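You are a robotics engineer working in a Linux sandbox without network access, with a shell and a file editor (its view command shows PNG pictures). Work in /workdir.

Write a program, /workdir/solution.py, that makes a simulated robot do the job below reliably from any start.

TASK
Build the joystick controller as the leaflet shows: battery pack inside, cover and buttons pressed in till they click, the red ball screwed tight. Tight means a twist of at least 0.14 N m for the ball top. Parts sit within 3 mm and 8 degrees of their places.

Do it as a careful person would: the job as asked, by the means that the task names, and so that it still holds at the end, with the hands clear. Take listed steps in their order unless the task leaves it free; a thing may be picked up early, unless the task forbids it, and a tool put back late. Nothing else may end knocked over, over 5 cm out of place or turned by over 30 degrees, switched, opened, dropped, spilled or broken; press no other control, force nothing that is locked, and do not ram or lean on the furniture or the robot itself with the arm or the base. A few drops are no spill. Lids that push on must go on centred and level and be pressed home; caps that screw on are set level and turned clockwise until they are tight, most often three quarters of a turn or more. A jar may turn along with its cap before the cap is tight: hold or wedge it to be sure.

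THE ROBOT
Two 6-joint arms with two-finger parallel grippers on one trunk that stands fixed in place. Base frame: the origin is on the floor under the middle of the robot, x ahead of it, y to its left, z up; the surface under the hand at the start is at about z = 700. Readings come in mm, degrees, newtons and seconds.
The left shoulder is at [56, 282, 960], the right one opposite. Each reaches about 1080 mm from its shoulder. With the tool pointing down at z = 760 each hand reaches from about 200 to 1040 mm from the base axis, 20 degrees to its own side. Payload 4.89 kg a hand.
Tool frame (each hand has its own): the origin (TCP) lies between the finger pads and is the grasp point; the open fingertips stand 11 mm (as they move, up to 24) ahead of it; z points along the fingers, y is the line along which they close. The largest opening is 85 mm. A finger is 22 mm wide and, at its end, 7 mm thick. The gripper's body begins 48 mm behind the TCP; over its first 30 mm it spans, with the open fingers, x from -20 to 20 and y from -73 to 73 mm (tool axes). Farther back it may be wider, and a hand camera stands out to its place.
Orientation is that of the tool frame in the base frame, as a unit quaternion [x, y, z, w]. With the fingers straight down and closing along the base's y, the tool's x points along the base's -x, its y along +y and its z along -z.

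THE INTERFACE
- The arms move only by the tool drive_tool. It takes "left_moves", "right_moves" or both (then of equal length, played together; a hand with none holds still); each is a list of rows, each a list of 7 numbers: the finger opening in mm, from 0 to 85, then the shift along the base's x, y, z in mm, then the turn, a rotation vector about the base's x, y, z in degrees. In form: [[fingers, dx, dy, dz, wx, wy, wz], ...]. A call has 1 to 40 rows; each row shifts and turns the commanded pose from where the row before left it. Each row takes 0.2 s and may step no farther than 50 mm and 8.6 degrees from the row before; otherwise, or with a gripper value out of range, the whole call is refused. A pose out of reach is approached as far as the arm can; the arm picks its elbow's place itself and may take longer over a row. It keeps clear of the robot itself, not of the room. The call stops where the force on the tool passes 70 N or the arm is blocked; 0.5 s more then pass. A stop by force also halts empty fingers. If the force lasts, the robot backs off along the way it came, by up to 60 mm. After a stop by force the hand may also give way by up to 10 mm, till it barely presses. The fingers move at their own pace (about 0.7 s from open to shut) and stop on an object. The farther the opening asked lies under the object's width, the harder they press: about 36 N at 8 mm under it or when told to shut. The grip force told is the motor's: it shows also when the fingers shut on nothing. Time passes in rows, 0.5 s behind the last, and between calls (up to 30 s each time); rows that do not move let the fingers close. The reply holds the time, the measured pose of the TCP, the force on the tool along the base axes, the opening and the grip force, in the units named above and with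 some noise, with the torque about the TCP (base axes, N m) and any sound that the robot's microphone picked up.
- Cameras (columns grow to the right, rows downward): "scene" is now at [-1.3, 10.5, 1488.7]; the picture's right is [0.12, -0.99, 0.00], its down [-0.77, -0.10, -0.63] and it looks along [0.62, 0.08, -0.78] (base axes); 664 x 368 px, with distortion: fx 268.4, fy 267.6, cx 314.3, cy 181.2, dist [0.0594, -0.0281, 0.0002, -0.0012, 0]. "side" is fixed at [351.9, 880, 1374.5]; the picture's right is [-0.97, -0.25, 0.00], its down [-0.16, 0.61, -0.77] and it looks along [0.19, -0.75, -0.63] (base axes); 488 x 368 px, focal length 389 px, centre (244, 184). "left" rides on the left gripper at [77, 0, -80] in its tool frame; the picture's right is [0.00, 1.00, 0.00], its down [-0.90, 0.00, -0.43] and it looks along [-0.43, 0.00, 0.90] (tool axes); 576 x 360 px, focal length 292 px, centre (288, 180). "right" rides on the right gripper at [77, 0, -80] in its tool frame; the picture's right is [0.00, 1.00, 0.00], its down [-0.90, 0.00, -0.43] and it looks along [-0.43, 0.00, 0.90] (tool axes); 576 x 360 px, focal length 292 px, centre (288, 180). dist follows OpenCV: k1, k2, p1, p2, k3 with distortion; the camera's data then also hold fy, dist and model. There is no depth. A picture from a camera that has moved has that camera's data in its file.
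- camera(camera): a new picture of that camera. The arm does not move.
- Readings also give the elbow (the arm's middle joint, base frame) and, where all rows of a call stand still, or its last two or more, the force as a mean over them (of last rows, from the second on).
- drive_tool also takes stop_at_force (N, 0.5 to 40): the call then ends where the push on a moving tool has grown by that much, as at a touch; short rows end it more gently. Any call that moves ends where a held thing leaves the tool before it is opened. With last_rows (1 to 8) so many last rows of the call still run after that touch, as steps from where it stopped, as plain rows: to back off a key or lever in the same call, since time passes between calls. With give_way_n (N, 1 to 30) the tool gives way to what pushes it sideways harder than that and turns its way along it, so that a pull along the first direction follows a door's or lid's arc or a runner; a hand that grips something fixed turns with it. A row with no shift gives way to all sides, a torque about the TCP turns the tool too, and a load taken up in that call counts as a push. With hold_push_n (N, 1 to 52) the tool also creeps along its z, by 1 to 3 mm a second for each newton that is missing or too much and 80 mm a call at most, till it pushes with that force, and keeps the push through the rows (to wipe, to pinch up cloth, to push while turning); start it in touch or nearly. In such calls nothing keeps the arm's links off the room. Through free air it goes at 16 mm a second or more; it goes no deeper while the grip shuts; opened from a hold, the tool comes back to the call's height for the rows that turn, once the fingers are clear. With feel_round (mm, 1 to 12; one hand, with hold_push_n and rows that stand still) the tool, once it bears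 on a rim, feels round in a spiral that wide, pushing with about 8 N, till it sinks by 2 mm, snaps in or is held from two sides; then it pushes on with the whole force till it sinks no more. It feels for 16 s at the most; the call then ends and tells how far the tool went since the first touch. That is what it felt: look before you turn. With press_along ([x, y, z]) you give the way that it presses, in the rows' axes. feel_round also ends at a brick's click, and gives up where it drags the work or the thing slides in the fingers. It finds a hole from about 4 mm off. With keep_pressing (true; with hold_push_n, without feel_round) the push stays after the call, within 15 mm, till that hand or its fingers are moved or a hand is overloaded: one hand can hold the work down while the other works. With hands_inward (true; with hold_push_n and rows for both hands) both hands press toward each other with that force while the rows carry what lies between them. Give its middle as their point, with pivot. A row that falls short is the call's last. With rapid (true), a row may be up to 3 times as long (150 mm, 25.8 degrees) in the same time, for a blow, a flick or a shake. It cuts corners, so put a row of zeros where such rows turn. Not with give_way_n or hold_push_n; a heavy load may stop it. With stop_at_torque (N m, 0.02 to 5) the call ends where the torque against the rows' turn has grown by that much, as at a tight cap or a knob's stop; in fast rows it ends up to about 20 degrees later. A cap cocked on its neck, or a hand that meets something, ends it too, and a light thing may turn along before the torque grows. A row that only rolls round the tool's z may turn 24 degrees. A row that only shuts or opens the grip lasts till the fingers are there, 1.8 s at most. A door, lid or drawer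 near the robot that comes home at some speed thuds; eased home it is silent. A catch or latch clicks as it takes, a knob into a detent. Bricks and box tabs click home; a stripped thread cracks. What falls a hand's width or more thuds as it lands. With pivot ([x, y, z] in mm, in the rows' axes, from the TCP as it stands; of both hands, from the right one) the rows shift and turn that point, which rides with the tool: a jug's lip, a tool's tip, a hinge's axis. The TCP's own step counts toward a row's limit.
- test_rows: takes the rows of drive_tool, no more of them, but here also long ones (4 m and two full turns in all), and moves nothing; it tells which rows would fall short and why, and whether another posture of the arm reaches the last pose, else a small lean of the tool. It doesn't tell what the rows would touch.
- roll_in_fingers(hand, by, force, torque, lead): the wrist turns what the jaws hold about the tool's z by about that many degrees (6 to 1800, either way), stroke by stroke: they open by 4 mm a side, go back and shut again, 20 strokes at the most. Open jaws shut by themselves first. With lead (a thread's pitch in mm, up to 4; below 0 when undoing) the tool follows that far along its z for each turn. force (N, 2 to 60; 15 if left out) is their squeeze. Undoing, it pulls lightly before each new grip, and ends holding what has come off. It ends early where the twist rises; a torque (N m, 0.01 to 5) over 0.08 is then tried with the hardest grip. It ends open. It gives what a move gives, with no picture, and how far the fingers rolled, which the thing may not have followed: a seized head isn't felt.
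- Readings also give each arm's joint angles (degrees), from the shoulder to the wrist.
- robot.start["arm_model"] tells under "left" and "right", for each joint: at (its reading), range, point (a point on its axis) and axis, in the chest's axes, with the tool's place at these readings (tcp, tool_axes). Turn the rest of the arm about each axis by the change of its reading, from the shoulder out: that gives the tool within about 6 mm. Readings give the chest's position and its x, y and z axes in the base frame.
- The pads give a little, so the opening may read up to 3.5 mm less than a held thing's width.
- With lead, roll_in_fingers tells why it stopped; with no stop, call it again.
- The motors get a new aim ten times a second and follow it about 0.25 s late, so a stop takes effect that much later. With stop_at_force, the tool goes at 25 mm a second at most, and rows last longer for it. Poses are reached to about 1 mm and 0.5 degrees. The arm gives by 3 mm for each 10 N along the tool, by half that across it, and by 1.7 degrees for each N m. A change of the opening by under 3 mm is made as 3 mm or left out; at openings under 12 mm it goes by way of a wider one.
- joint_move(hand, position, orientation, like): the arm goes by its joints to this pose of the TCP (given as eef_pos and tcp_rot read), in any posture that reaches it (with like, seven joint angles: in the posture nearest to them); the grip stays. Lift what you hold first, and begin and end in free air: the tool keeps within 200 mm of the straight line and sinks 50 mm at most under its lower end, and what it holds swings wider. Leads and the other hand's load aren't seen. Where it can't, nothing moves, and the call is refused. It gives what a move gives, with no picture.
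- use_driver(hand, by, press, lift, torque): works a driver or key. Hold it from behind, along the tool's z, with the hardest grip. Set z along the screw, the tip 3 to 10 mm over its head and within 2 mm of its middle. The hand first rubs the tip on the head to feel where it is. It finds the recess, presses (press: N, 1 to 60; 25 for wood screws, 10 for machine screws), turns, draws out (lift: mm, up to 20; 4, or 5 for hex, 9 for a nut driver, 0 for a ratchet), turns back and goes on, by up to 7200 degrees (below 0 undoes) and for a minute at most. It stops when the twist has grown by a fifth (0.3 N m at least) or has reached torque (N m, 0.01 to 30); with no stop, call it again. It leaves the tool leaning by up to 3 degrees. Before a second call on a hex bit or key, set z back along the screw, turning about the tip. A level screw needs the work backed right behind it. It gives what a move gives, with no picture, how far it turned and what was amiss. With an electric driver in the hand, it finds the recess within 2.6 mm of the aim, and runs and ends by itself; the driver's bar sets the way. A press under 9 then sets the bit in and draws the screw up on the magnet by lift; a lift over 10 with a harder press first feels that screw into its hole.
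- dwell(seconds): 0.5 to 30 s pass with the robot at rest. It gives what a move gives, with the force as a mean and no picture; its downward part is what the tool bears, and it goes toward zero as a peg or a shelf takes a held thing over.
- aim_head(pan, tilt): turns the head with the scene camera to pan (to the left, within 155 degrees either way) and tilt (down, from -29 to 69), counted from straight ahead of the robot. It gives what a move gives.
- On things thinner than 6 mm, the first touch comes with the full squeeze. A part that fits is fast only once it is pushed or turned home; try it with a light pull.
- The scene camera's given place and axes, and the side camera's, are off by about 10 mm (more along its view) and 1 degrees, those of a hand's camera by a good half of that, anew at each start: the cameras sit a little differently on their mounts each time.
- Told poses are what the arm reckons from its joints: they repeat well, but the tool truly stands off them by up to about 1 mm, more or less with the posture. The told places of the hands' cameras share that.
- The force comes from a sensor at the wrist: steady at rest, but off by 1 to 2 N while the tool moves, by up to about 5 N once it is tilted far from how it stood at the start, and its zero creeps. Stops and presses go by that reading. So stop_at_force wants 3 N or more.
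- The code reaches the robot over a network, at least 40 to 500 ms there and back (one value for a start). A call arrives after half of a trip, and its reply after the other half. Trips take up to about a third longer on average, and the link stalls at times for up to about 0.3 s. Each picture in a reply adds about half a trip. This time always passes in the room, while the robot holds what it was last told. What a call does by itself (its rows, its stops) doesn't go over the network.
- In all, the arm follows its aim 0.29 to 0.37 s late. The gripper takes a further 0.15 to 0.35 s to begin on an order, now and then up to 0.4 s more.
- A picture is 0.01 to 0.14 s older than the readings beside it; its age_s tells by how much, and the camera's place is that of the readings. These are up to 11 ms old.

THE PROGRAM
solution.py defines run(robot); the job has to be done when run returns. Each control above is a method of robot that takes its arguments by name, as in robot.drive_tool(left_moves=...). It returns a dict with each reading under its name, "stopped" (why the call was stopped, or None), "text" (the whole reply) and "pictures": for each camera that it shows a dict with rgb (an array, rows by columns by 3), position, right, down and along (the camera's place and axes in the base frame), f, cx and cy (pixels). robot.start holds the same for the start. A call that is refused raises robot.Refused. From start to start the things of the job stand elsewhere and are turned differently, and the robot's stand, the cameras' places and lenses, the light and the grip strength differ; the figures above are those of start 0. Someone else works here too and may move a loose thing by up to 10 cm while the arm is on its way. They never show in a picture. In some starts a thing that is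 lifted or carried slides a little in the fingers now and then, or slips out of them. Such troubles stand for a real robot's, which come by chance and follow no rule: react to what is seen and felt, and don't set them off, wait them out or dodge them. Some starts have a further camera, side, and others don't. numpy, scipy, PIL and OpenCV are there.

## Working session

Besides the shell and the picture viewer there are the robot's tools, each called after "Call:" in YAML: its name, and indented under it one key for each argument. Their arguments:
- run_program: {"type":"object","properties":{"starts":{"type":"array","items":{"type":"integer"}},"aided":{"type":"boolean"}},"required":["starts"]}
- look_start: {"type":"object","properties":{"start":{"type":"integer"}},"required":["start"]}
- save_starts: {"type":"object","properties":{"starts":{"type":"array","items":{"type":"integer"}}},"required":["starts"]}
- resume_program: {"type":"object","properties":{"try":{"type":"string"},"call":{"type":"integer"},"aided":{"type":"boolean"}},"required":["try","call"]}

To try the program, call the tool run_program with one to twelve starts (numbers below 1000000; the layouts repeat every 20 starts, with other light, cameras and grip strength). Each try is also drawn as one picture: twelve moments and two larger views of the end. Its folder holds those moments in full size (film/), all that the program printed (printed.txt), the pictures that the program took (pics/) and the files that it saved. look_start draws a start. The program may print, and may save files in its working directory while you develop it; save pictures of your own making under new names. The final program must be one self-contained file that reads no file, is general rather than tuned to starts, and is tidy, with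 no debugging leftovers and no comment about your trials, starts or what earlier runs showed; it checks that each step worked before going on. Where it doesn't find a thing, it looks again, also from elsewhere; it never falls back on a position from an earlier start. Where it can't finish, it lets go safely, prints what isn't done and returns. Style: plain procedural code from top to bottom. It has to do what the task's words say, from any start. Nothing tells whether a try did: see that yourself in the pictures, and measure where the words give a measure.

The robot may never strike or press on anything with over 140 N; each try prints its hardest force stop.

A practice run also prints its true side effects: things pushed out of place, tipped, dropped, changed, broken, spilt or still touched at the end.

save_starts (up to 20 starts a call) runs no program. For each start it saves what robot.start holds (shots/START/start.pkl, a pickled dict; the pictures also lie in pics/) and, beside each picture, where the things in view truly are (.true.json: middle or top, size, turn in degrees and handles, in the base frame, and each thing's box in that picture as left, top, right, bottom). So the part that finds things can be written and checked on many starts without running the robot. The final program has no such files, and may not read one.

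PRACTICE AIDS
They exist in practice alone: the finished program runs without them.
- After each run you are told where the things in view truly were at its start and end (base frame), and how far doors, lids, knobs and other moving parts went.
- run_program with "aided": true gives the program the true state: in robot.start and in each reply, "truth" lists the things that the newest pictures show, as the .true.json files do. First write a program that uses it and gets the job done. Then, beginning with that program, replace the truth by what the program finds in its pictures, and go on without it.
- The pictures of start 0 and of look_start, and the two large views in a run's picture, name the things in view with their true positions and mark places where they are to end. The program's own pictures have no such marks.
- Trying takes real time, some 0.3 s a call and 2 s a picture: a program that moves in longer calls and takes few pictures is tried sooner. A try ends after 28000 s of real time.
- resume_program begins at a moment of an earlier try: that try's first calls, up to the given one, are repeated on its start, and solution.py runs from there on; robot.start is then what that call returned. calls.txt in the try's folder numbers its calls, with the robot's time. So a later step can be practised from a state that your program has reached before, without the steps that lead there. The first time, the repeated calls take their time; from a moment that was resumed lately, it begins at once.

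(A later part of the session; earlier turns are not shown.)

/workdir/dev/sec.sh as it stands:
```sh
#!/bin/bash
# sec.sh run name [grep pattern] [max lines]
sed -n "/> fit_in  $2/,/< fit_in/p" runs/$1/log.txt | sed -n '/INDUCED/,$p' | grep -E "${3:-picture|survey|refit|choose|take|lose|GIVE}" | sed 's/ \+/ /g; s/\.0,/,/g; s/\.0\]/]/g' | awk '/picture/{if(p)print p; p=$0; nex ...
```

```bash
cd /workdir; python3 dev/sumlog.py '037*' | grep -v "^    sits" | tr '|' '\n' | cut -c1-700; grep -B6 -A3 "70 N" runs/037_start3/log.txt | sed 's/ \+/ /g; s/\.0,/,/g; s/\.0\]/]/g; s/; the commanded.*//; s/array//' | cut -c1-260
```

```text
runs/037_start1 
 sleeve: 10p T 1p L 1p s=-0.19 
 washer: 3p T [drop 0.10 lean 0] THUD LOSE Lfail 4p Tfail 3p Tfail 2p Tfail 2p Tfail 2p Tfail 12p Tfail 20p Tfail 23p 
 ball: 3p T [drop 0.30 lean 0] THUD LOSE Lfail 4p T 1p L S 1p s=-1.21
runs/037_start11 
 washer: 3p T [drop 0.00 lean 20] THUD LOSE Lfail 2p Tfail 3p Tfail 3p T 1p L 1p s=0.78 
 ball: 3p T [drop 0.60 lean 0] THUD LOSE Lfail 1p s=None 1p TURN_OVER Tfail 1p TURN_OVER 2p T PUT_DOWN 1p TURN_OVER 2p T PUT_DOWN 3p T 1p f 1p f 1p f 1p PUT_DOWN Lfail 1p TURN_OVER 2p T PUT_DOWN 1p TURN_OVER 2p T PUT_DOWN 1p TURN_OVER 2p T PUT_DOWN 2p Tfail 4p T 1p L S 1p s=0.06
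runs/037_start15 
 washer: 3p T [drop 0.45 lean 0] THUD LOSE Lfail 3p Tfail 3p T 1p L 1p s=0.52 
 ball: 3p T [drop 0.00 lean 60] LOSE Lfail 1p TURN_OVER 2p T PUT_DOWN 1p TURN_OVER 2p T PUT_DOWN 1p TURN_OVER 2p T PUT_DOWN 1p TURN_OVER 2p T PUT_DOWN 1p TURN_OVER 2p T PUT_DOWN 1p TURN_OVER 2p T PUT_DOWN LEFT LOSE 4p T 1p f 1p f 1p f 1p f PUT_DOWN Lfail 1p TURN_OVER 2p T PUT_DOWN 1p TURN_OVER 2p T PUT_DOWN LEFT LOSE 1p TURN_OVER 2p T PUT_DOWN LEFT LOSE 3p T LEFT THUD LOSE Lfail 2p TURN_OVER 2p T PUT_DOWN 1p TURN_OVER 2p T PUT_DOWN LEFT LOSE 1p TURN_OVER 2p T PUT_DOWN 1p TURN_OVER 2p T PUT_DOWN
runs/037_start3 
 washer: 3p T [drop 0.05 lean 0] THUD LOSE Lfail 3p T 1p L 1p s=0.41 
 ball: 3p T [drop 0.00 lean 0] THUD LOSE Lfail 2p TURN_OVER 2p T PUT_DOWN 1p TURN_OVER 2p T PUT_DOWN 1p TURN_OVER 2p T PUT_DOWN 1p TURN_OVER 2p T PUT_DOWN 3p T 1p L S 1p s=-0.22
runs/037_start4 
 washer: 3p T [drop 0.70 lean 0] LOSE Lfail 1p s=None 5p Tfail 2p Tfail 7p T 1p L 1p s=-0.59 
 ball: 3p T [drop 0.10 lean 50] LOSE Lfail 2p TURN_OVER 2p T PUT_DOWN 1p TURN_OVER 2p LEFT LOSE Tfail 3p Tfail 3p Tfail 2p FISH_OUT 1p PUT_DOWN 2p Tfail 3p Tfail 3p T 4p PUT_DOWN Lfail 1p TURN_OVER 1p Tfail 1p TURN_OVER 1p Tfail 1p TURN_OVER 2p T PUT_DOWN 5p T 1p L S 1p s=-0.44
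runs/037_start9 
 washer: 3p T [drop 0.25 lean 0] THUD LOSE Lfail 3p T 1p f L 1p s=-1.43 
 ball: 3p T [drop 0.85 lean 0] LOSE Lfail 1p s=None 4p T 1p L S 1p s=-0.45
 . drive l (30, ([ 59. , -79.3, -8. , -21.3, 0.1, 0. ])) at [564.8, -17.8, 824.9] F [0.8, 0.3, 0.3] w 39.0 t 164.2
 picture 25 [([565, -22, 811], -145, 1)]
 < check_grip washer P[ 0.6 0. 15.6] z[-0.36 -0. -0.93] y-180.0 
 case P[ 589.4 -100.6 753.7] z[0. 0. 1.] y-0.1 share 0.98
 < track_case = True
 . drive l (30, ([ -0.1, 0.1, -11. , 0. , -0. , 0. ])) at [564.7, -17.8, 813.4] F [0.8, 0.4, 0.8] w 39.0 t 167.1
 . drive l (30, ([ 0., 0., -36., 0., 0., 0.])) {'stop_at_force': 4} at [565, -17.9, 779] F [1.4, 0.4, 1.6] w 39.0 t 173.0 stops so far: 1, the hardest at 70 N stopped in row 24 (left hand): the force on the tool passed its limit at 70 N (the readings are from 
 < lead_in = True
 . drive l (46, ([0., 0., 0., 0., 0., 0.])) at [564.8, -17.8, 778.8] F [1.4, 0.7, -0.3] w 46.1 t 174.5 stops so far: 1, the hardest at 70 N
 . drive l (46, ([-0.2, 0.1, 54.8, 0. , 0. , 0. ])) at [564.7, -17.6, 833.7] F [0.7, 0.1, -0.4] w 46.1 t 176.1 stops so far: 1, the hardest at 70 N
 > sits washer
 . drive l (60, ([-0.2, -4.8, 27.5, 21.2, 16.7, 88.1])) at [564.3, -22.2, 860.8] F [0, -0.3, 0.3] w 60.2 t 179.8 stops so far: 1, the hardest at 70 N
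 picture 26 [([565, -22, 754], -149, 0)]
 case P[ 589.1 -100.9 753.5] z[0. 0. 1.] y-0.2 share 1.00
 < track_case = True
 < sits = 0.41
 < fit_in = None
 > fit_in ball
 > find_part ball
 . drive l (60, ([-0.3, 0.5, 10. , 0. , 0. , 0. ])) at [564.4, -21.3, 871.7] F [0, 0, -0.9] w 60.2 t 182.1 stops so far: 1, the hardest at 70 N
 . drive l (85, ([ -0.8, 196.2, 14. , 0. , 0. , 0. ])) at [562.8, 174.6, 885.4] F [0, -0.4, -0.3] w 84.8 t 184.0 stops so far: 1, the hardest at 70 N
 picture 27 [([537, 175, 721], -180, 0)]
 < survey ball = (1.05, P[538.1 174.2 700.5] z[ 0. -0. 1.] y0.0)
 < find_part = (P[538.1 174.2 700.5] z[ 0. -0. 1.] y0, view27)
 < choose_grip ball = (R[ 0. -0. -0.], 49.00, None)
 > take ball P[538.1 174.2 700.5] z[ 0. -0. 1.] y0.0 view27 R[ 0. -0. -0.] 49.00
 . drive l (49, ([-25.4, 0.1, -14. , 0. , 0. , -0.2])) at [537.2, 174.4, 871.7] F [1, -0.3, 0.2] w 48.6 t 187.0 stops so far: 1, the hardest at 70 N
 . drive l (49, ([ 0. , 0. , -82.6, 0. , 0. , 0. ])) at [537, 174.4, 789.1] F [0, 0.7, 0] w 48.6 t 188.3 stops so far: 1, the hardest at 70 N
 . drive l (49, ([ 0., 0., -25., 0., 0., 0.])) {'stop_at_force': 5} at [537.6, 174.3, 764.2] F [0, 0.1, 0.8] w 48.6 t 190.2 stops so far: 1, the hardest at 70 N
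 picture 28 [([537, 175, 721], -180, 0)]
 < refit ball = (P[537.2 174.7 705.3] z[-0. 0. 1.] y-0, 0.89)
 . drive l (49, ([ -0.9, 0.4, -31.1, 0. , 0. , 0. ])) {'stop_at_force': 5} at [537.1, 174.1, 733.5] F [0.3, -0.4, -0.2] w 48.6 t 194.7 stops so far: 1, the hardest at 70 N
 picture 29 [([537, 175, 721], -180, 0)]
 < refit ball = (P[537.2 174.4 705.3] z[-0. -0. 1.] y-0, 0.85)
 . drive l (25, ([0., 0., 0., 0., 0., 0.])) at [537.1, 174.1, 733.6] F [0, -0.4, 0.2] w 34.9 t 197.8 stops so far: 1, the hardest at 70 N
 . drive l (25, ([ 0., 0., 12., 0., 0., 0.])) at [536.2, 174.2, 744.8] F [0.3, 0.1, -0.7] w 34.9 t 199.1 stops so far: 1, the hardest at 70 N
 . drive l (25, ([ 0., 0., 58., 0., 0., 0.])) at [536.3, 174.2, 802.7] F [-0.1, -0.2, -0.9] w 34.9 t 200.6 stops so far: 1, the hardest at 70 N
 < take = True
 > lead_in 
 . drive l (25, ([-0.9, -0.5, 36. , -0.1, 0. , -0. ])) at [535.8, 174.5, 838.9] F [0.5, 0, -0.6] w 34.9 t 201.9 stops so far: 1, the hardest at 70 N
 INDUCED drop 0.00 lean 0
 . drive l (43, ([0., 0., 0., 0., 0., 0.])) at [535.8, 174.5, 838.9] F [0, 0.4, -0.8] w 43.2 t 203.7 heard: thud stops so far: 1, the hardest at 70 N
 . drive l (25, ([0., 0., 0., 0., 0., 0.])) at [535.8, 174.5, 838.9] F [0.3, -0.1, -0.7] w 25.3 t 205.4 stops so far: 1, the hardest at 70 N
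 > lose P[535.9 174.2 810.6] z[0. 0.01 1. ] y-0.2
 . drive l (41, ([0., 0., 0., 0., 0., 0.])) at [535.8, 174.5, 838.9] F [0.6, 0.1, -0.8] w 41.3 t 207.9 stops so far: 1, the hardest at 70 N
 . drive l (41, ([ 0., 0., 40., 0., 0., 0.])) at [536.1, 174.4, 879.1] F [0.4, 0.2, -0.8] w 41.3 t 209.2 stops so far: 1, the hardest at 70 N
 < lead_in = False
 > find_part ball
 . drive l (85, ([25.1, -0.1, 6.4, 0.6, -0. , 0.2])) at [560.9, 174, 885.2] F [-0.2, 0.1, 0.6] w 85.1 t 210.9 stops so far: 1, the hardest at 70 N
 picture 30 [([535, 226, 721], -179, 157)]
 < survey ball = (1.05, P[536.7 226.4 701.9] z[ 0. -0. 1.] y0.0)
 . drive l (85, ([ 0.8, 52. , 0. , 0. , 0. , 0. ])) at [561.8, 226.3, 884.9] F [-0.2, -0.7, 0.1] w 85.1 t 213.6 stops so far: 1, the hardest at 70 N
 picture 31 [([535, 226, 721], -179, 157)]
 < survey ball = (1.05, P[536.5 225.2 702.1] z[0. 0. 1.] y0.0)
 < find_part = (P[536.5 225.2 702.1] z[0. 0. 1.] y0, view31)
 < choose_grip ball = (R[ 0. 0. 87.], 49.00, None)
 > turn_over ball P[536.1 219. 732.5] z[ 0.02 0.39 -0.92] y86.6 view31
 < choose_grip ball = (R[ 0. 0. 87.], 49.00, None)
 > take ball P[536.1 219. 732.5] z[ 0.02 0.39 -0.92] y86.6 view31 R[ 0. 0. 87.] 49.00
 . drive l (49, ([-25.2, -1.7, -14. , 0. , 0. , 86.6])) at [537, 224.2, 870.6] F [0.5, -0.7, 0.1] w 49.3 t 218.0 stops so far: 1, the hardest at 70 N
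 . drive l (49, ([ 0. , 0. , -78.9, 0. , 0. , 0. ])) at [536.2, 223.8, 791.8] F [0.2, -0.3, 0.2] w 49.3 t 219.3 stops so far: 1, the hardest at 70 N
 . drive l (49, ([ 0., 0., -25., 0., 0., 0.])) {'stop_at_force': 5} at [536.3, 223.9, 767.5] F [-0.2, -0.1, 0] w 49.3 t 221.2 stops so far: 1, the hardest at 70 N
 picture 32 [([535, 226, 721], -179, 157)]
 < refit ball = (P[534.9 219.5 735.6] z[ 0.02 0.42 -0.91] y86.7, 0.89)
 . drive l (49, ([-1.2, 0.9, 0. , 0. , 0. , 0. ])) at [535.4, 224.8, 767.5] F [0.4, -0.4, 0.4] w 49.3 t 223.5 stops so far: 1, the hardest at 70 N
 . drive l (49, ([ 0. , 0. , -27.7, 0. , 0. , 0. ])) {'stop_at_force': 5} at [535.3, 224.7, 739.1] F [0.2, -0.2, 0.7] w 49.3 t 226.4 stops so far: 1, the hardest at 70 N
 picture 33 [([535, 226, 721], -179, 157)]
 < refit ball = (P[534.6 219.1 735.6] z[ 0.02 0.42 -0.91] y86.8, 0.97)
 . drive l (25, ([0., 0., 0., 0., 0., 0.])) at [535.4, 224.6, 739.2] F [0.1, -0.3, 0.7] w 34.9 t 230.0 stops so far: 1, the hardest at 70 N
 . drive l (25, ([ 0., 0., 12., 0., 0., 0.])) at [535, 225, 751] F [0, -0.1, -1.2] w 34.9 t 231.4 stops so far: 1, the hardest at 70 N
 . drive l (25, ([ 0., 0., 58., 0., 0., 0.])) at [535.2, 225, 809.3] F [0.4, -0.1, -0.7] w 34.9 t 232.9 stops so far: 1, the hardest at 70 N
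 < take = True
 > put_down 155 -90.00
 . drive l (25, ([-161.1, -324.6, -0.5, 0. , 0. , -176.6])) at [373.9, -99.9, 809] F [0.4, 0.2, 0] w 34.9 t 238.4 stops so far: 1, the hardest at 70 N
 . drive l (25, ([ 0., 0., -50., 0., 0., 0.])) at [374, -99.2, 758.6] F [0.3, -0.4, 0.6] w 34.9 t 239.9 stops so far: 1, the hardest at 70 N
 . drive l (25, ([ 0., 0., -28., 0., 0., 0.])) {'stop_at_force': 3} at [374, -99.2, 734.4] F [0.7, -0.2, 0.7] w 34.9 t 244.3 stops so far: 1, the hardest at 70 N
 . drive l (50, ([0., 0., 0., 0., 0., 0.])) at [374.1, -99.2, 734.4] F [0.3, -0.3, 0.2] w 49.9 t 246.1 stops so far: 1, the hardest at 70 N
 . drive l (50, ([-0.1, -0. , 45. , 0. , 0. , 0. ])) at [374.3, -99.3, 779.1] F [-0.1, -0.1, -0.5] w 49.9 t 247.4 stops so far: 1, the hardest at 70 N
 . drive l (50, ([ 0.4, -0.1, 109.7, 0. , 0. , 0. ])) at [374.4, -99.4, 889.9] F [0.1, -0.7, -0.3] w 49.9 t 248.8 stops so far: 1, the hardest at 70 N
 < put_down = None
 < turn_over = None
 > find_part ball
 . drive l (85, ([24.8, -1. , -3.8, -0.3, 0.2, 89.8])) at [399.4, -100.5, 885.2] F [0, -0.1, 0.1] w 85.1 t 252.1 stops so far: 1, the hardest at 70 N
 picture 34 [([375, -99, 716], 5, 157)]
 < survey ball = (0.98, P[ 374.5 -100. 698.9] z[0. 0. 1.] y0.0)
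 < find_part = (P[ 374.5 -100. 698.9] z[0. 0. 1.] y0, view34)
 < choose_grip ball = (R[ 0. -0. -88.], 49.00, None)
 > turn_over ball P[374.3 -93.9 729.2] z[ 0.01 -0.38 -0.92] y-87.9 view34
 > take ball P[374.2 -93.3 729.1] z[ 0.02 -0.42 -0.91] y-87.9 view34 R[34. 1. 92.] 50.00
 . drive l (50, ([-24.3, -8.7, -14. , 34.9, -25.3, 86.8])) at [376.2, -108.1, 871.3] F [-0.5, 0.8, -0.3] w 49.9 t 257.4 stops so far: 1, the hardest at 70 N
 . drive l (50, ([ 0. , 0. , -79.5, 0. , 0. , 0. ])) at [375.3, -108.6, 791.8] F [-0.7, 1.3, 0.2] w 49.9 t 258.8 stops so far: 1, the hardest at 70 N
 . drive l (50, ([ 0., 0., -25., 0., 0., 0.])) {'stop_at_force': 5} at [375.4, -108.4, 766.3] F [-0.3, 0.6, 0.8] w 49.9 t 260.7 stops so far: 1, the hardest at 70 N
 picture 35 [([375, -99, 716], 5, 157)]
 < refit ball = (P[373.7 -94.1 730.6] z[ 0.01 -0.42 -0.91] y-88, 0.93)
 . drive l (50, ([ -0.6, -0.8, -35. , 0. , 0. , 0. ])) {'stop_at_force': 5} at [375.7, -109.4, 731.8] F [-0.3, 0.9, 0.2] w 49.9 t 265.4 stops so far: 1, the hardest at 70 N
 picture 36 [([375, -99, 716], 5, 157)]
 < refit ball = (P[373.9 -94. 730.6] z[ 0.02 -0.42 -0.91] y-87.9, 0.92)
 . drive l (25, ([0., 0., 0., 0., 0., 0.])) at [375.7, -109.4, 731.9] F [-0.2, 1.3, 0.5] w 34.9 t 268.4 stops so far: 1, the hardest at 70 N
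 . drive l (25, ([ 0., 0., 12., 0., 0., 0.])) at [375.4, -110.5, 744] F [-0.4, 1, -1.3] w 34.9 t 269.8 stops so far: 1, the hardest at 70 N
 . drive l (25, ([ 0., 0., 63., 0., 0., 0.])) at [376, -109.4, 807] F [-0.7, 0.9, -1.1] w 34.9 t 271.3 stops so far: 1, the hardest at 70 N
 < take = True
 > put_down 58.00 -90.00
 . drive l (25, ([ -0.1, 26.4, -6.5, -97.1, -1.6, -1.1])) at [375.6, -84.1, 800.9] F [3.3, 3.6, -0.3] w 34.9 t 274.8 stops so far: 1, the hardest at 70 N
 . drive l (25, ([ 0., 0., -50., 0., 0., 0.])) at [375.6, -84.3, 749.7] F [3.1, 3.7, 0.5] w 34.9 t 276.3 stops so far: 1, the hardest at 70 N
 . drive l (25, ([ 0., 0., -28., 0., 0., 0.])) {'stop_at_force': 3} at [375.3, -83.7, 726.1] F [2.8, 3.8, 1] w 34.9 t 280.7 stops so far: 1, the hardest at 70 N
 . drive l (50, ([0., 0., 0., 0., 0., 0.])) at [375.2, -83.8, 726.1] F [2.9, 3.9, 0.9] w 50.6 t 282.4 stops so far: 1, the hardest at 70 N
 . drive l (50, ([-0.1, 26.8, 28.6, 0. , 0. , 0. ])) at [375.7, -57.3, 754.3] F [3.2, 3.4, -0.4] w 50.6 t 283.7 stops so far: 1, the hardest at 70 N
 . drive l (50, ([ 0.5, -0.4, 109.6, 0. , 0. , 0. ])) at [376, -57.2, 864.1] F [3.1, 3.7, -0.1] w 50.6 t 285.0 stops so far: 1, the hardest at 70 N
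 < put_down = None
 < turn_over = None
 > find_part ball
 . drive l (50, ([0.3, 0.1, 7. , 0. , 0. , 0. ])) at [376.1, -57.5, 870.8] F [2.9, 3.3, 0.2] w 50.6 t 285.9 stops so far: 1, the hardest at 70 N
 . drive l (85, ([ 24.3, -43.2, 14. , 63.2, -44.6, -72.8])) at [400.5, -100.9, 884.8] F [0.1, 0, 0.3] w 85.1 t 290.9 stops so far: 1, the hardest at 70 N
 picture 37 [([387, -128, 716], 38, 157)]
 < survey ball = (1.05, P[ 388.6 -129.1 696.8] z[ 0. -0. 1.] y0.0)
 < find_part = (P[ 388.6 -129.1 696.8] z[ 0. -0. 1.] y0, view37)
 < choose_grip ball = (R[ 0. -0. -82.], 49.00, None)
 > turn_over ball P[ 387.7 -122.7 727.1] z[ 0.06 -0.4 -0.91] y-82.1 view37
 > take ball P[ 387.7 -122.5 727. ] z[ 0.06 -0.42 -0.91] y-82.1 view37 R[34. 5. 98.] 50.00
 . drive l (50, ([-10.4, -37.7, -14. , 37.5, -23.3, 92.3])) at [390.3, -138.7, 871.4] F [0.1, 2.1, -0.4] w 50.6 t 296.4 stops so far: 1, the hardest at 70 N
 . drive l (50, ([ 0. , 0. , -81.7, 0. , 0. , 0. ])) at [390.4, -138.8, 790.1] F [-0.2, 1.1, 0.1] w 50.6 t 297.7 stops so far: 1, the hardest at 70 N
 . drive l (50, ([ 0., 0., -25., 0., 0., 0.])) {'stop_at_force': 5} at [390.4, -139, 765.4] F [0, 1.3, 0.4] w 50.6 t 299.7 stops so far: 1, the hardest at 70 N
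 picture 38 [([387, -128, 716], 38, 157)]
 < refit ball = (P[ 385.8 -123. 730.6] z[ 0.06 -0.42 -0.91] y-82.3, 0.83)
 . drive l (50, ([-1.9, -0.5, 0. , 0. , 0. , 0. ])) at [388.5, -139.1, 765.4] F [-0.1, 0.8, -0.4] w 50.6 t 301.9 stops so far: 1, the hardest at 70 N
 . drive l (50, ([ 0. , 0. , -32.9, 0. , 0. , 0. ])) {'stop_at_force': 5} at [388.4, -138.8, 732.5] F [-0.2, 0.9, 0.3] w 50.6 t 305.1 stops so far: 1, the hardest at 70 N
 picture 39 [([387, -128, 716], 38, 157)]
 < refit ball = (P[ 385.8 -122.8 730.6] z[ 0.06 -0.42 -0.91] y-82.2, 0.97)
 . drive l (25, ([0., 0., 0., 0., 0., 0.])) at [388.4, -138.8, 732.7] F [-0.2, 1, 0.8] w 34.6 t 308.8 stops so far: 1, the hardest at 70 N
 . drive l (25, ([ 0., 0., 12., 0., 0., 0.])) at [388.5, -138.9, 744.3] F [-0.9, 1.3, -1.1] w 34.6 t 310.1 stops so far: 1, the hardest at 70 N
 . drive l (25, ([ 0., 0., 63., 0., 0., 0.])) at [388.6, -139.1, 806.8] F [0.1, 1.2, -1.5] w 34.6 t 311.6 stops so far: 1, the hardest at 70 N
 < take = True
 > put_down 58.00 -90.00
 . drive l (25, ([-13.8, 56.1, -5.9, -96.9, -6.3, -4.3])) at [374.5, -83, 801.3] F [3.2, 3.6, 0.6] w 34.6 t 315.5 stops so far: 1, the hardest at 70 N
 . drive l (25, ([ 0., 0., -50., 0., 0., 0.])) at [374.3, -83.1, 751] F [3.2, 3.3, 0.4] w 34.6 t 317.0 stops so far: 1, the hardest at 70 N
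 . drive l (25, ([ 0., 0., -28., 0., 0., 0.])) {'stop_at_force': 3} at [374.3, -83.4, 726.3] F [3, 3, 1.3] w 34.6 t 321.4 stops so far: 1, the hardest at 70 N
 . drive l (50, ([0., 0., 0., 0., 0., 0.])) at [374.3, -83.4, 726.3] F [2.9, 3.6, 1.3] w 49.9 t 323.2 stops so far: 1, the hardest at 70 N
 . drive l (50, ([-0.1, 26.7, 28.6, 0. , 0. , 0. ])) at [374.4, -56.5, 754.7] F [2.9, 3.3, 0] w 49.9 t 324.5 stops so far: 1, the hardest at 70 N
 . drive l (50, ([ 0.2, 0.2, 109.8, 0. , 0. , 0. ])) at [375, -56.3, 865.4] F [2.9, 3.3, -0.1] w 49.9 t 325.8 stops so far: 1, the hardest at 70 N
 < put_down = None
 < turn_over = None
 > find_part ball
 . drive l (50, ([0.6, 0.2, 6.6, 0. , 0. , 0. ])) at [375.4, -56.4, 871.3] F [2.9, 3.3, 0.5] w 49.9 t 326.7 stops so far: 1, the hardest at 70 N
 . drive l (85, ([ 24.4, -44.7, 14. , 63.1, -44.6, -73.1])) at [399.3, -100, 884.8] F [0.2, 0.1, -0.1] w 85.1 t 331.6 stops so far: 1, the hardest at 70 N
 picture 40 [([375, -96, 718], -25, 46)]
 < survey ball = (1.04, P[375.3 -96.2 699.5] z[-0. -0. 1.] y0.0)
 < find_part = (P[375.3 -96.2 699.5] z[-0. -0. 1.] y0, view40)
 < choose_grip ball = (R[ 0. -0. -90.], 49.00, None)
 > turn_over ball P[375.2 -82.7 709.2] z[ 0. -0.85 0.53] y-89.8 view40
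 > take ball P[375.2 -83.1 708.5] z[ 0. -0.82 0.57] y-89.8 view40 R[-8. -0. 90.] 50.00
 . drive l (50, ([-24.1, 8.4, -14. , -8. , 6.3, 89.9])) at [374.9, -92.3, 871.3] F [1, -0.4, 0.1] w 49.9 t 336.3 stops so far: 1, the hardest at 70 N
 . drive l (50, ([ 0. , 0. , -79.8, 0. , 0. , 0. ])) at [374.3, -92.3, 791.1] F [0.3, -0.3, 0] w 49.9 t 337.7 stops so far: 1, the hardest at 70 N
 . drive l (50, ([ 0., 0., -25., 0., 0., 0.])) {'stop_at_force': 5} at [374.6, -92.5, 766.8] F [0.1, -0.1, 0.4] w 49.9 t 339.6 stops so far: 1, the hardest at 70 N
 picture 41 [([375, -96, 718], -25, 46)]
 < refit ball = (P[374.6 -84.6 709.3] z[ 0. -0.82 0.57] y-89.9, 0.97)
 . drive l (50, ([-0.6, -1.5, 0. , 0. , 0. , 0. ])) at [374.4, -93.5, 765.9] F [0.6, 0.3, 0.5] w 49.9 t 341.9 stops so far: 1, the hardest at 70 N
 . drive l (50, ([ 0. , 0. , -31.8, 0. , 0. , 0. ])) {'stop_at_force': 5} at [374.1, -93.7, 734.5] F [0.7, 0, 0.8] w 49.9 t 345.0 stops so far: 1, the hardest at 70 N
 picture 42 [([375, -96, 718], -25, 46)]
 < refit ball = (P[374.6 -84.8 709.3] z[ 0. -0.82 0.57] y-89.9, 0.97)
 . drive l (25, ([0., 0., 0., 0., 0., 0.])) at [374, -93.7, 734.6] F [0.5, 0.1, 1.1] w 33.9 t 348.2 stops so far: 1, the hardest at 70 N
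 . drive l (25, ([ 0., 0., 12., 0., 0., 0.])) at [373.9, -93.5, 746] F [1, -0.5, -0.9] w 33.9 t 349.6 stops so far: 1, the hardest at 70 N
 . drive l (25, ([ 0., 0., 63., 0., 0., 0.])) at [374.2, -93.7, 809.3] F [1.2, -0.3, -0.7] w 33.9 t 351.1 stops so far: 1, the hardest at 70 N
 < take = True
 > put_down 0 -90.00
 . drive l (25, ([ -0.5, 9.6, -12.6, -54.9, -0.1, -0.2])) at [373.4, -83.7, 796.9] F [2.5, 3.3, 0.4] w 33.9 t 353.4 stops so far: 1, the hardest at 70 N
 . drive l (25, ([ 0., 0., -50., 0., 0., 0.])) at [373.4, -83.9, 746.6] F [2.7, 3.5, 0.5] w 33.9 t 354.9 stops so far: 1, the hardest at 70 N
 . drive l (25, ([ 0., 0., -28., 0., 0., 0.])) {'stop_at_force': 3} at [373.4, -84, 725] F [3.7, 4.3, 0.9] w 33.9 t 359.0 stops so far: 1, the hardest at 70 N
 . drive l (50, ([0., 0., 0., 0., 0., 0.])) at [373.3, -84, 725] F [3.1, 4, 1] w 49.9 t 360.7 stops so far: 1, the hardest at 70 N
 . drive l (50, ([ 0.1, 26.7, 28.7, 0. , 0. , 0. ])) at [373.5, -57.3, 753.2] F [3.5, 3.4, 0.2] w 49.9 t 362.0 stops so far: 1, the hardest at 70 N
 . drive l (50, ([ -0. , -0. , 109.5, 0. , 0. , 0. ])) at [373.5, -57, 863.4] F [3.2, 3.5, 0.5] w 49.9 t 363.4 stops so far: 1, the hardest at 70 N
 < put_down = None
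 < turn_over = None
 > find_part ball
 . drive l (50, ([0. , 0.3, 8.1, 0. , 0. , 0. ])) at [373.2, -56.9, 871.1] F [3, 3.7, -0.1] w 49.9 t 364.3 stops so far: 1, the hardest at 70 N
 . drive l (85, ([ 24.8, -42.6, 14. , 62.7, -44.8, -72.8])) at [397, -98.5, 885.1] F [-0.1, 0.1, 0.1] w 85.1 t 369.2 stops so far: 1, the hardest at 70 N
 picture 43 [([374, -103, 716], -34, 0)]
 < survey ball = (1.04, P[ 373.4 -103.2 698.5] z[-0. -0. 1.] y0.0)
 < find_part = (P[ 373.4 -103.2 698.5] z[-0. -0. 1.] y0, view43)
 < choose_grip ball = (R[ 0. -0. -0.], 49.00, None)
 > take ball P[ 373.4 -103.2 698.5] z[-0. -0. 1.] y0.0 view43 R[ 0. -0. -0.] 49.00
 . drive l (49, ([-24.9, -3.6, -14. , 0. , 0. , -0.2])) at [372.7, -102.4, 871.7] F [1.1, 0.1, 0.3] w 49.3 t 372.2 stops so far: 1, the hardest at 70 N
 . drive l (49, ([ 0. , 0. , -84.7, 0. , 0. , 0. ])) at [372.9, -102.4, 786.9] F [0.2, 0, 0.5] w 49.3 t 373.5 stops so far: 1, the hardest at 70 N
 . drive l (49, ([ 0., 0., -25., 0., 0., 0.])) {'stop_at_force': 5} at [372.7, -102.7, 761.7] F [0.4, -0.3, 0.6] w 49.3 t 375.4 stops so far: 1, the hardest at 70 N
 picture 44 [([374, -103, 716], -34, 0)]
 < refit ball = (P[ 373.2 -103.1 700.3] z[ 0. -0. 1.] y-0, 0.99)
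 . drive l (49, ([ -0.2, 0. , -34.1, 0. , 0. , 0. ])) {'stop_at_force': 5} at [372.9, -102.9, 728] F [0.1, 0, 0.4] w 49.3 t 380.1 stops so far: 1, the hardest at 70 N
 picture 45 [([374, -103, 716], -34, 0)]
 < refit ball = (P[ 373.5 -103.2 700.3] z[0. 0. 1.] y0, 1.00)
 . drive l (25, ([0., 0., 0., 0., 0., 0.])) at [372.9, -102.9, 728] F [0.3, 0.1, 0.5] w 33.9 t 383.8 stops so far: 1, the hardest at 70 N
 . drive l (25, ([ 0., 0., 12., 0., 0., 0.])) at [372.6, -102.7, 740.3] F [0.2, -0.6, -0.3] w 33.9 t 385.1 stops so far: 1, the hardest at 70 N
 . drive l (25, ([ 0., 0., 63., 0., 0., 0.])) at [372.7, -102.6, 802.8] F [0.2, -0.1, -0.6] w 33.9 t 386.7 stops so far: 1, the hardest at 70 N
 < take = True
 > lead_in 
 . drive l (25, ([-0.5, 0.5, 35.4, 0. , 0.1, -0. ])) at [372.2, -101.8, 838.8] F [0.4, -0.6, -0.4] w 33.9 t 388.0 stops so far: 1, the hardest at 70 N
 . drive l (25, ([191.1, 79.8, -0. , 0. , -0. , 0. ])) at [563.1, -21.3, 838.3] F [0.2, -0.7, -0.3] w 33.9 t 390.7 stops so far: 1, the hardest at 70 N
 picture 46 [([564, -21, 827], -34, 0)]
 < check_grip ball P[-0.7 0. 27.7] z[ 0. -0. -1.] y0.0 
 case P[ 589.1 -100.6 753.5] z[0. 0. 1.] y-0.1 share 1.00
 < track_case = True
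 . drive l (25, ([ -0.1, 0.3, -11. , -0. , 0. , 0.1])) at [563.2, -21.8, 827.9] F [0.5, -0.5, 0.1] w 33.9 t 393.6 stops so far: 1, the hardest at 70 N
 . drive l (25, ([ 0.3, -0.5, 0. , 0. , 0. , 0. ])) at [563.2, -21.8, 827.9] F [0.6, -0.5, 0.3] w 33.9 t 394.7 stops so far: 1, the hardest at 70 N
 . drive l (25, ([ 0.4, -0.5, 0. , 0. , 0. , 0. ])) at [563.3, -22.6, 827.9] F [0.9, -0.4, -0.1] w 33.9 t 395.8 stops so far: 1, the hardest at 70 N
 . drive l (25, ([0.3, 0.1, 0. , 0. , 0. , 0. ])) at [563.3, -22.6, 827.9] F [0.5, -0.7, 0.1] w 33.9 t 396.9 stops so far: 1, the hardest at 70 N
 . drive l (25, ([0.3, 0.1, 0. , 0. , 0. , 0. ])) at [564.1, -22.8, 827.8] F [0.7, -0.2, -0.4] w 33.9 t 398.1 stops so far: 1, the hardest at 70 N
 . drive l (25, ([ 0., 0., -9., 0., 0., 0.])) {'stop_at_force': 4} at [563.7, -22.7, 821.1] F [0.4, -0.2, 0.3] w 33.9 t 399.9 stops so far: 1, the hardest at 70 N
 < lead_in = True
 > screw_down None
 . drive l (25, ([0., 0., 0., 0., 0., 0.])) {'hold_push_n': 5} at [563.7, -22.7, 821] F [-0.6, 0.8, 4.9] w 33.9 t 401.4 stops so far: 1, the hardest at 70 N
 . roll_ l None {'hand': 'left', 'by': 720, 'force': 20, 'torque': 0.2, 'lead': 1.0} at [564.8, -22.4, 819.9] F [-0.3, -0.2, 0] w 50.9 t 444.4 stops so far: 1, the hardest at 70 N fingers rolled: 720.0 strokes: 5
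 . roll_ l None {'hand': 'left', 'by': 720, 'force': 20, 'torque': 0.2, 'lead': 1.0} at [564.4, -22.6, 819.2] F [0.7, -0.5, -0.4] w 50.9 t 498.3 stops so far: 1, the hardest at 70 N fingers rolled: 720.0 strokes: 5
 . roll_ l None {'hand': 'left', 'by': 720, 'force': 20, 'torque': 0.2, 'lead': 1.0} at [565, -22.3, 817.9] F [0, 0, -0.5] w 50.9 t 551.6 stops so far: 1, the hardest at 70 N fingers rolled: 720.0 strokes: 5
 . roll_ l None {'hand': 'left', 'by': 720, 'force': 20, 'torque': 0.2, 'lead': 1.0} at [564.9, -22.3, 817] F [0.4, -0.9, -0.1] w 50.9 t 599.3 stops so far: 1, the hardest at 70 N fingers rolled: 384.0 strokes: 5 stopped: the twist at the wrist rose to the tor
 < screw_down = True
 > tighten 
 . drive l (50, ([0., 0., 0., 0., 0., 0.])) at [564.9, -22.3, 817.1] F [0.3, -0.7, 0] w 50.9 t 600.2 stops so far: 1, the hardest at 70 N
 . drive l (50, ([ 0. , 0. , -3.4, 1. , 0.6, 61.3])) at [565, -22.2, 813.8] F [0.4, -0.2, 0] w 50.9 t 602.7 stops so far: 1, the hardest at 70 N
 . drive l (0, ([0., 0., 0., 0., 0., 0.])) at [565, -22.3, 814] F [1.4, -1.1, -0.5] w 34.6 t 604.4 stops so far: 1, the hardest at 70 N
 . drive l (0, ([ 0., 0., 0., 0., 0., -50.])) {'stop_at_torque': 0.45} at [565, -22.4, 814] F [1.7, -1.2, -0.3] w 34.6 t 609.9 stops so far: 1, the hardest at 70 N stopped in row 12 (left hand): the torque grew by the amount asked
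 . drive l (0, ([ 0., 0., 0., -0., 0., -8.])) at [565.2, -22.4, 813.9] F [0.3, -0.4, 0] w 34.9 t 611.6 stops so far: 1, the hardest at 70 N
 < tighten = True
 . drive l (55, ([0., 0., 0., 0., 0., 0.])) at [565.2, -22.4, 813.9] F [0.6, -1, -0.1] w 55.0 t 613.3 stops so far: 1, the hardest at 70 N
 . drive l (55, ([ 0.2, 0. , 44.9, 0. , 0. , 0. ])) at [565.3, -22.4, 858.9] F [0.9, -0.7, -0.8] w 55.0 t 614.6 stops so far: 1, the hardest at 70 N
 > sits ball
 . drive l (60, ([-0.9, -0.1, 24.4, 0.2, 0.1, -1.3])) at [564.3, -22.1, 883.2] F [0.2, -0.2, -0.7] w 60.2 t 616.4 stops so far: 1, the hardest at 70 N
 picture 47 [([565, -22, 802], -89, 0)]
 case P[ 589.5 -100.6 753.4] z[0. 0. 1.] y-0.2 share 0.99
 < track_case = True
 < sits = -0.22
 < fit_in = None
 . drive l (85, ([-84.3, 542.5, 116.7, 0. , 0. , 0. ])) at [479.1, 519.5, 999.9] F [0.7, -1, -0.4] w 85.1 t 621.2 stops so far: 1, the hardest at 70 N
```

```bash
cd /workdir && dev/sec.sh 037_start1 washer "picture|survey|refit|choose|take|lose|GIVE" 46 130; echo ------; dev/sec.sh 037_start15 ball "picture|survey|refit|take|lose|GIVE|put_down|turn_over|fish" 100 140 | grep -v "< put_down\|< turn_over"
```

```text
 > lose P[622. 169.5 809.3] z[0. 0. 1.] y89.8
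 picture 28 [([556, 203, 711], 50, 13)]  (0.00, None)
 picture 29 [([556, 203, 711], 50, 13)]  (1.04, P[557. 203.1 704.5] z[-0. -0. 1.] y0.0)
 picture 30 [([556, 203, 711], 50, 13)]  (0.98, P[556.5 202.8 707.5] z[-0. 0. 1.] y-0.0)
 < choose_grip washer = (R[ 0. -0. -90.], 54.00, None)
 > take washer P[556.5 202.8 707.5] z[-0. 0. 1.] y-0.0 view30 R[ 0. -0. -90.] 54.00
 picture 31 [([556, 203, 711], 50, 13)]  (P[556.5 202.9 708.6] z[-0.2 -0.08 0.98] y0.5, 0.89)
 < take = False
 picture 32 [([556, 202, 711], 50, 13)]  (0.83, P[556.3 202.9 707.6] z[-0. 0. 1.] y-0.0)
 < choose_grip washer = (R[ 0. -0. -0.], 54.00, None)
 > take washer P[556.3 202.9 707.6] z[-0. 0. 1.] y-0.0 view32 R[ 0. -0. -0.] 54.00
 picture 33 [([556, 202, 711], 50, 13)]  (P[556.3 203. 708.4] z[-0.24 -0.09 0.97] y0.7, 0.86)
 picture 34 [([556, 202, 711], 50, 13)]  (P[555.7 203. 709.2] z[-0.22 -0.11 0.97] y0.5, 0.79)
 < take = False
 picture 35 [([556, 205, 711], 51, 13)]  (0.70, P[555.8 205.5 708.5] z[-0. 0. 1.] y-0.0)
 < choose_grip washer = (R[ 0. 0. 31.], 54.00, None)
 > take washer P[555.8 205.5 708.5] z[-0. 0. 1.] y-0.0 view35 R[ 0. 0. 31.] 54.00
 picture 36 [([556, 205, 711], 51, 13)]  (P[555.9 205.5 708.8] z[-0.21 -0.1 0.97] y0.6, 0.88)
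 < take = False
 picture 37 [([556, 205, 710], 51, 13)]  (0.53, P[555.8 205.6 708.3] z[-0. -0. 1.] y-0.0)
 < choose_grip washer = (R[ 0. -0. -30.], 54.00, None)
 > take washer P[555.8 205.6 708.3] z[-0. -0. 1.] y-0.0 view37 R[ 0. -0. -30.] 54.00
 picture 38 [([556, 205, 710], 51, 13)]  (P[555.9 205.7 709.1] z[-0.22 0.03 0.98] y-0.2, 0.82)
 < take = False
 picture 39 [([556, 205, 710], 51, 13)]  (0.36, P[555.7 205.5 708.4] z[-0. 0. 1.] y-0.0)
 < choose_grip washer = (R[ 0. 0. 61.], 54.00, None)
 > take washer P[555.7 205.5 708.4] z[-0. 0. 1.] y-0.0 view39 R[ 0. 0. 61.] 54.00
 picture 40 [([556, 205, 710], 51, 13)]  (P[555.7 205.6 709.2] z[-0.19 -0.11 0.98] y0.6, 0.89)
 < take = False
 picture 41 [([555, 206, 706], 53, 0)]  (0.26, P[554.7 206. 703.9] z[-0. -0. 1.] y0.0)
 picture 42 [([555, 206, 706], 53, 0)]  (0.31, P[554.9 205.6 704. ] z[ 0. -0. 1.] y0.0)
 picture 43 [([555, 206, 706], 53, 0)]  (0.25, P[554.4 206.1 704.3] z[-0. -0. 1.] y0.0)
 picture 44 [([555, 206, 706], 53, 0)]  (0.26, P[553.6 205.9 706.2] z[-0. -0. 1.] y-0.0)
 picture 45 [([555, 206, 706], 53, 0)]  (0.28, P[554.4 205.9 704.2] z[-0. -0. 1.] y0.0)
 picture 46 [([555, 206, 706], 53, 0)]  (0.00, None)
 picture 47 [([555, 206, 706], 53, 0)]  (0.30, P[554.8 205.8 703.9] z[-0. -0. 1.] y0.0)
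 picture 48 [([555, 206, 706], 53, 0)]  (0.28, P[554.4 206. 704.6] z[-0. -0. 1.] y0.0)
 picture 49 [([555, 206, 706], 53, 0)]  (0.27, P[553.1 205. 706.3] z[-0. -0. 1.] y-0.0)
 picture 50 [([555, 206, 706], 53, 0)]  (0.29, P[554.4 206.1 704.3] z[-0. -0. 1.] y0.0)
 picture 51 [([555, 206, 706], 53, 0)]  (0.00, None)
 < choose_grip washer = (R[ 0. -0. -60.], 54.00, None)
 > take washer P[554.4 206.1 704.3] z[-0. -0. 1.] y0.0 view50 R[ 0. -0. -60.] 54.00
 picture 52 [([555, 206, 706], 53, 0)]  (P[554.6 206.1 704.7] z[-0. 0. 1.] y-0, 0.89)
 < take = False
 picture 53 [([555, 206, 706], 53, 0)]  (0.14, P[554.5 205.9 704.5] z[-0. -0. 1.] y0.0)
 picture 54 [([555, 206, 706], 53, 0)]  (0.17, P[555.1 205.5 704.5] z[ 0. -0. 1.] y0.0)
------
 > lose P[690.6 272.2 817.8] z[ 0. -0. 1.] y0.6
 picture 33 [([673, 293, 721], 163, 157)]  (1.05, P[674.3 294.3 702.1] z[-0. -0. 1.] y0.0)
 > turn_over ball P[676.9 299.7 732.5] z[-0.17 -0.34 -0.92] y-115.8 view33
 > take ball P[676.9 299.7 732.5] z[-0.17 -0.34 -0.92] y-115.8 view33 R[ 0. 0. 64.] 49.00
 picture 34 [([673, 293, 721], 163, 157)]  (P[676. 299. 735.2] z[-0.18 -0.38 -0.91] y-115.9, 0.94)
 picture 35 [([673, 293, 721], 163, 157)]  (P[675.9 298.8 735.2] z[-0.18 -0.38 -0.91] y-115.9, 0.85)
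 < take = True
 > put_down 155 -90.00
 picture 36 [([525, -1, 716], -170, 156)]  (0.99, P[525.4 -0.8 699.2] z[-0. -0. 1.] y0.0)
 > turn_over ball P[525.8 5.8 729.5] z[-0.02 -0.42 -0.91] y-93.4 view36
 > take ball P[525.8 5.9 729.5] z[-0.03 -0.42 -0.91] y-93.4 view36 R[34. -2. 87.] 50.00
 picture 37 [([525, -1, 716], -170, 156)]  (P[525. 5.4 730.2] z[-0.03 -0.42 -0.91] y-93.5, 0.98)
 picture 38 [([525, -1, 716], -170, 156)]  (P[525.2 5.3 730.2] z[-0.03 -0.42 -0.91] y-93.5, 0.97)
 < take = True
 > put_down 58.00 -90.00
 picture 39 [([524, -30, 716], -172, 157)]  (1.05, P[525. -29.2 698.9] z[ 0. -0. 1.] y0.0)
 > turn_over ball P[525.9 -24.1 729.4] z[-0.05 -0.32 -0.95] y-99.2 view39
 > take ball P[525.7 -25.1 730. ] z[-0.04 -0.26 -0.97] y-99.2 view39 R[34. -5. 81.] 50.00
 picture 40 [([524, -30, 716], -173, 157)]  (P[524.8 -25.3 731. ] z[-0.04 -0.26 -0.97] y-99.2, 0.95)
 picture 41 [([524, -30, 716], -173, 157)]  (P[524.8 -25.7 731. ] z[-0.04 -0.26 -0.97] y-99.2, 0.95)
 < take = True
 > put_down 68.00 -90.00
 picture 42 [([528, -28, 716], -168, 157)]  (0.98, P[529.4 -28.6 697.6] z[-0. -0. 1.] y0.0)
 > turn_over ball P[531.4 -23. 728. ] z[-0.13 -0.35 -0.93] y-109.8 view42
 > take ball P[531.7 -22.3 727.9] z[-0.14 -0.4 -0.91] y-109.8 view42 R[ 32. -11. 70.] 50.00
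 picture 43 [([528, -28, 716], -168, 157)]  (P[530.4 -22.2 730.2] z[-0.14 -0.4 -0.91] y-109.9, 0.98)
 picture 44 [([528, -28, 716], -168, 157)]  (P[530.4 -22.3 730.2] z[-0.14 -0.4 -0.91] y-109.9, 0.94)
 < take = True
 > put_down 58.00 -90.00
 picture 45 [([527, -29, 716], -143, 157)]  (1.05, P[528.2 -28.9 697.6] z[-0. -0. 1.] y0.0)
 > turn_over ball P[528.8 -22.6 728. ] z[-0.04 -0.39 -0.92] y-95.4 view45
 > take ball P[528.8 -22.2 727.9] z[-0.04 -0.42 -0.91] y-95.4 view45 R[34. -3. 85.] 50.00
 picture 46 [([527, -29, 716], -143, 157)]  (P[527.6 -22.1 730.2] z[-0.04 -0.42 -0.91] y-95.5, 1.00)
 picture 47 [([527, -29, 716], -143, 157)]  (P[527.7 -22.2 730.2] z[-0.04 -0.42 -0.91] y-95.5, 0.97)
 < take = True
 > put_down 58.00 -90.00
 picture 48 [([539, -31, 716], -97, 157)]  (1.04, P[540.6 -32.2 698.2] z[-0. 0. 1.] y0.0)
 > turn_over ball P[544.1 -27.3 728.6] z[-0.22 -0.31 -0.93] y-125.6 view48
 > take ball P[544.1 -27.3 728.6] z[-0.22 -0.31 -0.93] y-125.6 view48 R[ 0. 0. 54.] 49.00
 picture 49 [([539, -31, 716], -97, 157)]  (P[542.7 -26.3 730.2] z[-0.25 -0.34 -0.91] y-125.7, 0.97)
 picture 50 [([539, -31, 716], -97, 157)]  (P[542.6 -26.3 730.2] z[-0.25 -0.34 -0.91] y-125.7, 0.99)
 < take = True
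 > put_down 155 -90.00
 > lose P[524.5 6.1 805.2] z[-0. -0.43 -0.9 ] y-90.1
 picture 51 [([559, -45, 718], 103, 46)]  (1.05, P[559.7 -46.2 700.5] z[0. 0. 1.] y0.0)
 picture 52 [([559, -45, 718], 103, 46)]  (1.04, P[559.1 -46.8 701.2] z[0. 0. 1.] y0.0)
 > take ball P[559.1 -46.8 701.2] z[0. 0. 1.] y0.0 view52 R[0. 0. 0.] 49.00
 picture 53 [([559, -45, 718], 103, 46)]  (P[559.5 -46.4 699.9] z[ 0. -0. 1.] y-0, 0.92)
 picture 54 [([559, -45, 718], 103, 46)]  (P[559.9 -46.2 699.9] z[0. 0. 1.] y-0, 0.97)
 < take = True
 picture 55 [([713, 79, 828], 102, 44)]
 picture 56 [([712, 80, 825], 104, 44)]
 picture 57 [([712, 80, 825], 104, 44)]
 picture 58 [([710, 80, 826], 104, 44)]
 > put_down 
 picture 59 [([523, -2, 718], 104, 45)]  (1.05, P[524.4 -3.1 699.3] z[-0. -0. 1.] y0.0)
 > turn_over ball P[524.4 12.8 718. ] z[ 0. -1. -0.09] y-90.0 view59
 > take ball P[524.4 12.8 718. ] z[ 0. -1. -0.09] y-90.0 view59 R[32. -0. 90.] 50.00
 picture 60 [([523, -2, 718], 104, 45)]  (P[523.7 11.3 718.6] z[-0. -1. -0.09] y-90.2, 0.89)
 picture 61 [([523, -2, 718], 104, 45)]  (P[523.8 11. 718.6] z[-0. -1. -0.09] y-90.1, 0.83)
 < take = True
 > put_down 0 -90.00
 picture 62 [([522, 5, 716], -98, 157)]  (1.05, P[522.3 4.1 700.6] z[-0. 0. 1.] y-0.0)
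 > turn_over ball P[526.3 0.1 731. ] z[-0.25 0.25 -0.93] y-225.7 view62
 > take ball P[526.3 0.1 731. ] z[-0.25 0.25 -0.93] y-225.7 view62 R[ 0. -0. -46.] 49.00
 picture 63 [([522, 5, 716], -98, 157)]  (P[526.1 0. 730.2] z[-0.3 0.3 -0.91] y-225.6, 1.00)
 picture 64 [([522, 5, 716], -98, 157)]  (P[526. 0.3 730.2] z[-0.3 0.3 -0.91] y-225.6, 0.96)
 < take = True
 > put_down 155 -90.00
 > lose P[525.1 6.2 754.6] z[-0.01 -0.42 -0.91] y-89.8
 picture 65 [([524, -6, 716], 30, 157)]  (1.02, P[524.7 -7. 700. ] z[-0. -0. 1.] y-0.0)
 > turn_over ball P[524.8 -13.1 730.4] z[-0.01 0.38 -0.92] y-268.9 view65
 > take ball P[524.8 -13.1 730.4] z[-0.01 0.38 -0.92] y-268.9 view65 R[ 0. -0. -89.] 49.00
 picture 66 [([524, -6, 716], 30, 157)]  (P[524. -12.6 730.2] z[-0.01 0.42 -0.91] y-268.8, 0.93)
 picture 67 [([524, -6, 716], 30, 157)]  (P[524. -12.2 730.2] z[-0.01 0.42 -0.91] y-268.8, 0.94)
 < take = True
 > put_down 155 -90.00
 > lose P[526.6 -10.3 805. ] z[-0.23 0.36 -0.91] y-237.4
 picture 68 [([529, -33, 717], 34, 119)]  (0.89, P[531. -34.9 698.2] z[-0. -0. 1.] y0.0)
 > take ball P[531. -34.9 698.2] z[-0. -0. 1.] y0.0 view68 R[0. 0. 0.] 49.00
 picture 69 [([529, -33, 717], 34, 119)]  (P[530.6 -34.2 699.9] z[ 0. -0. 1.] y-0, 0.90)
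```

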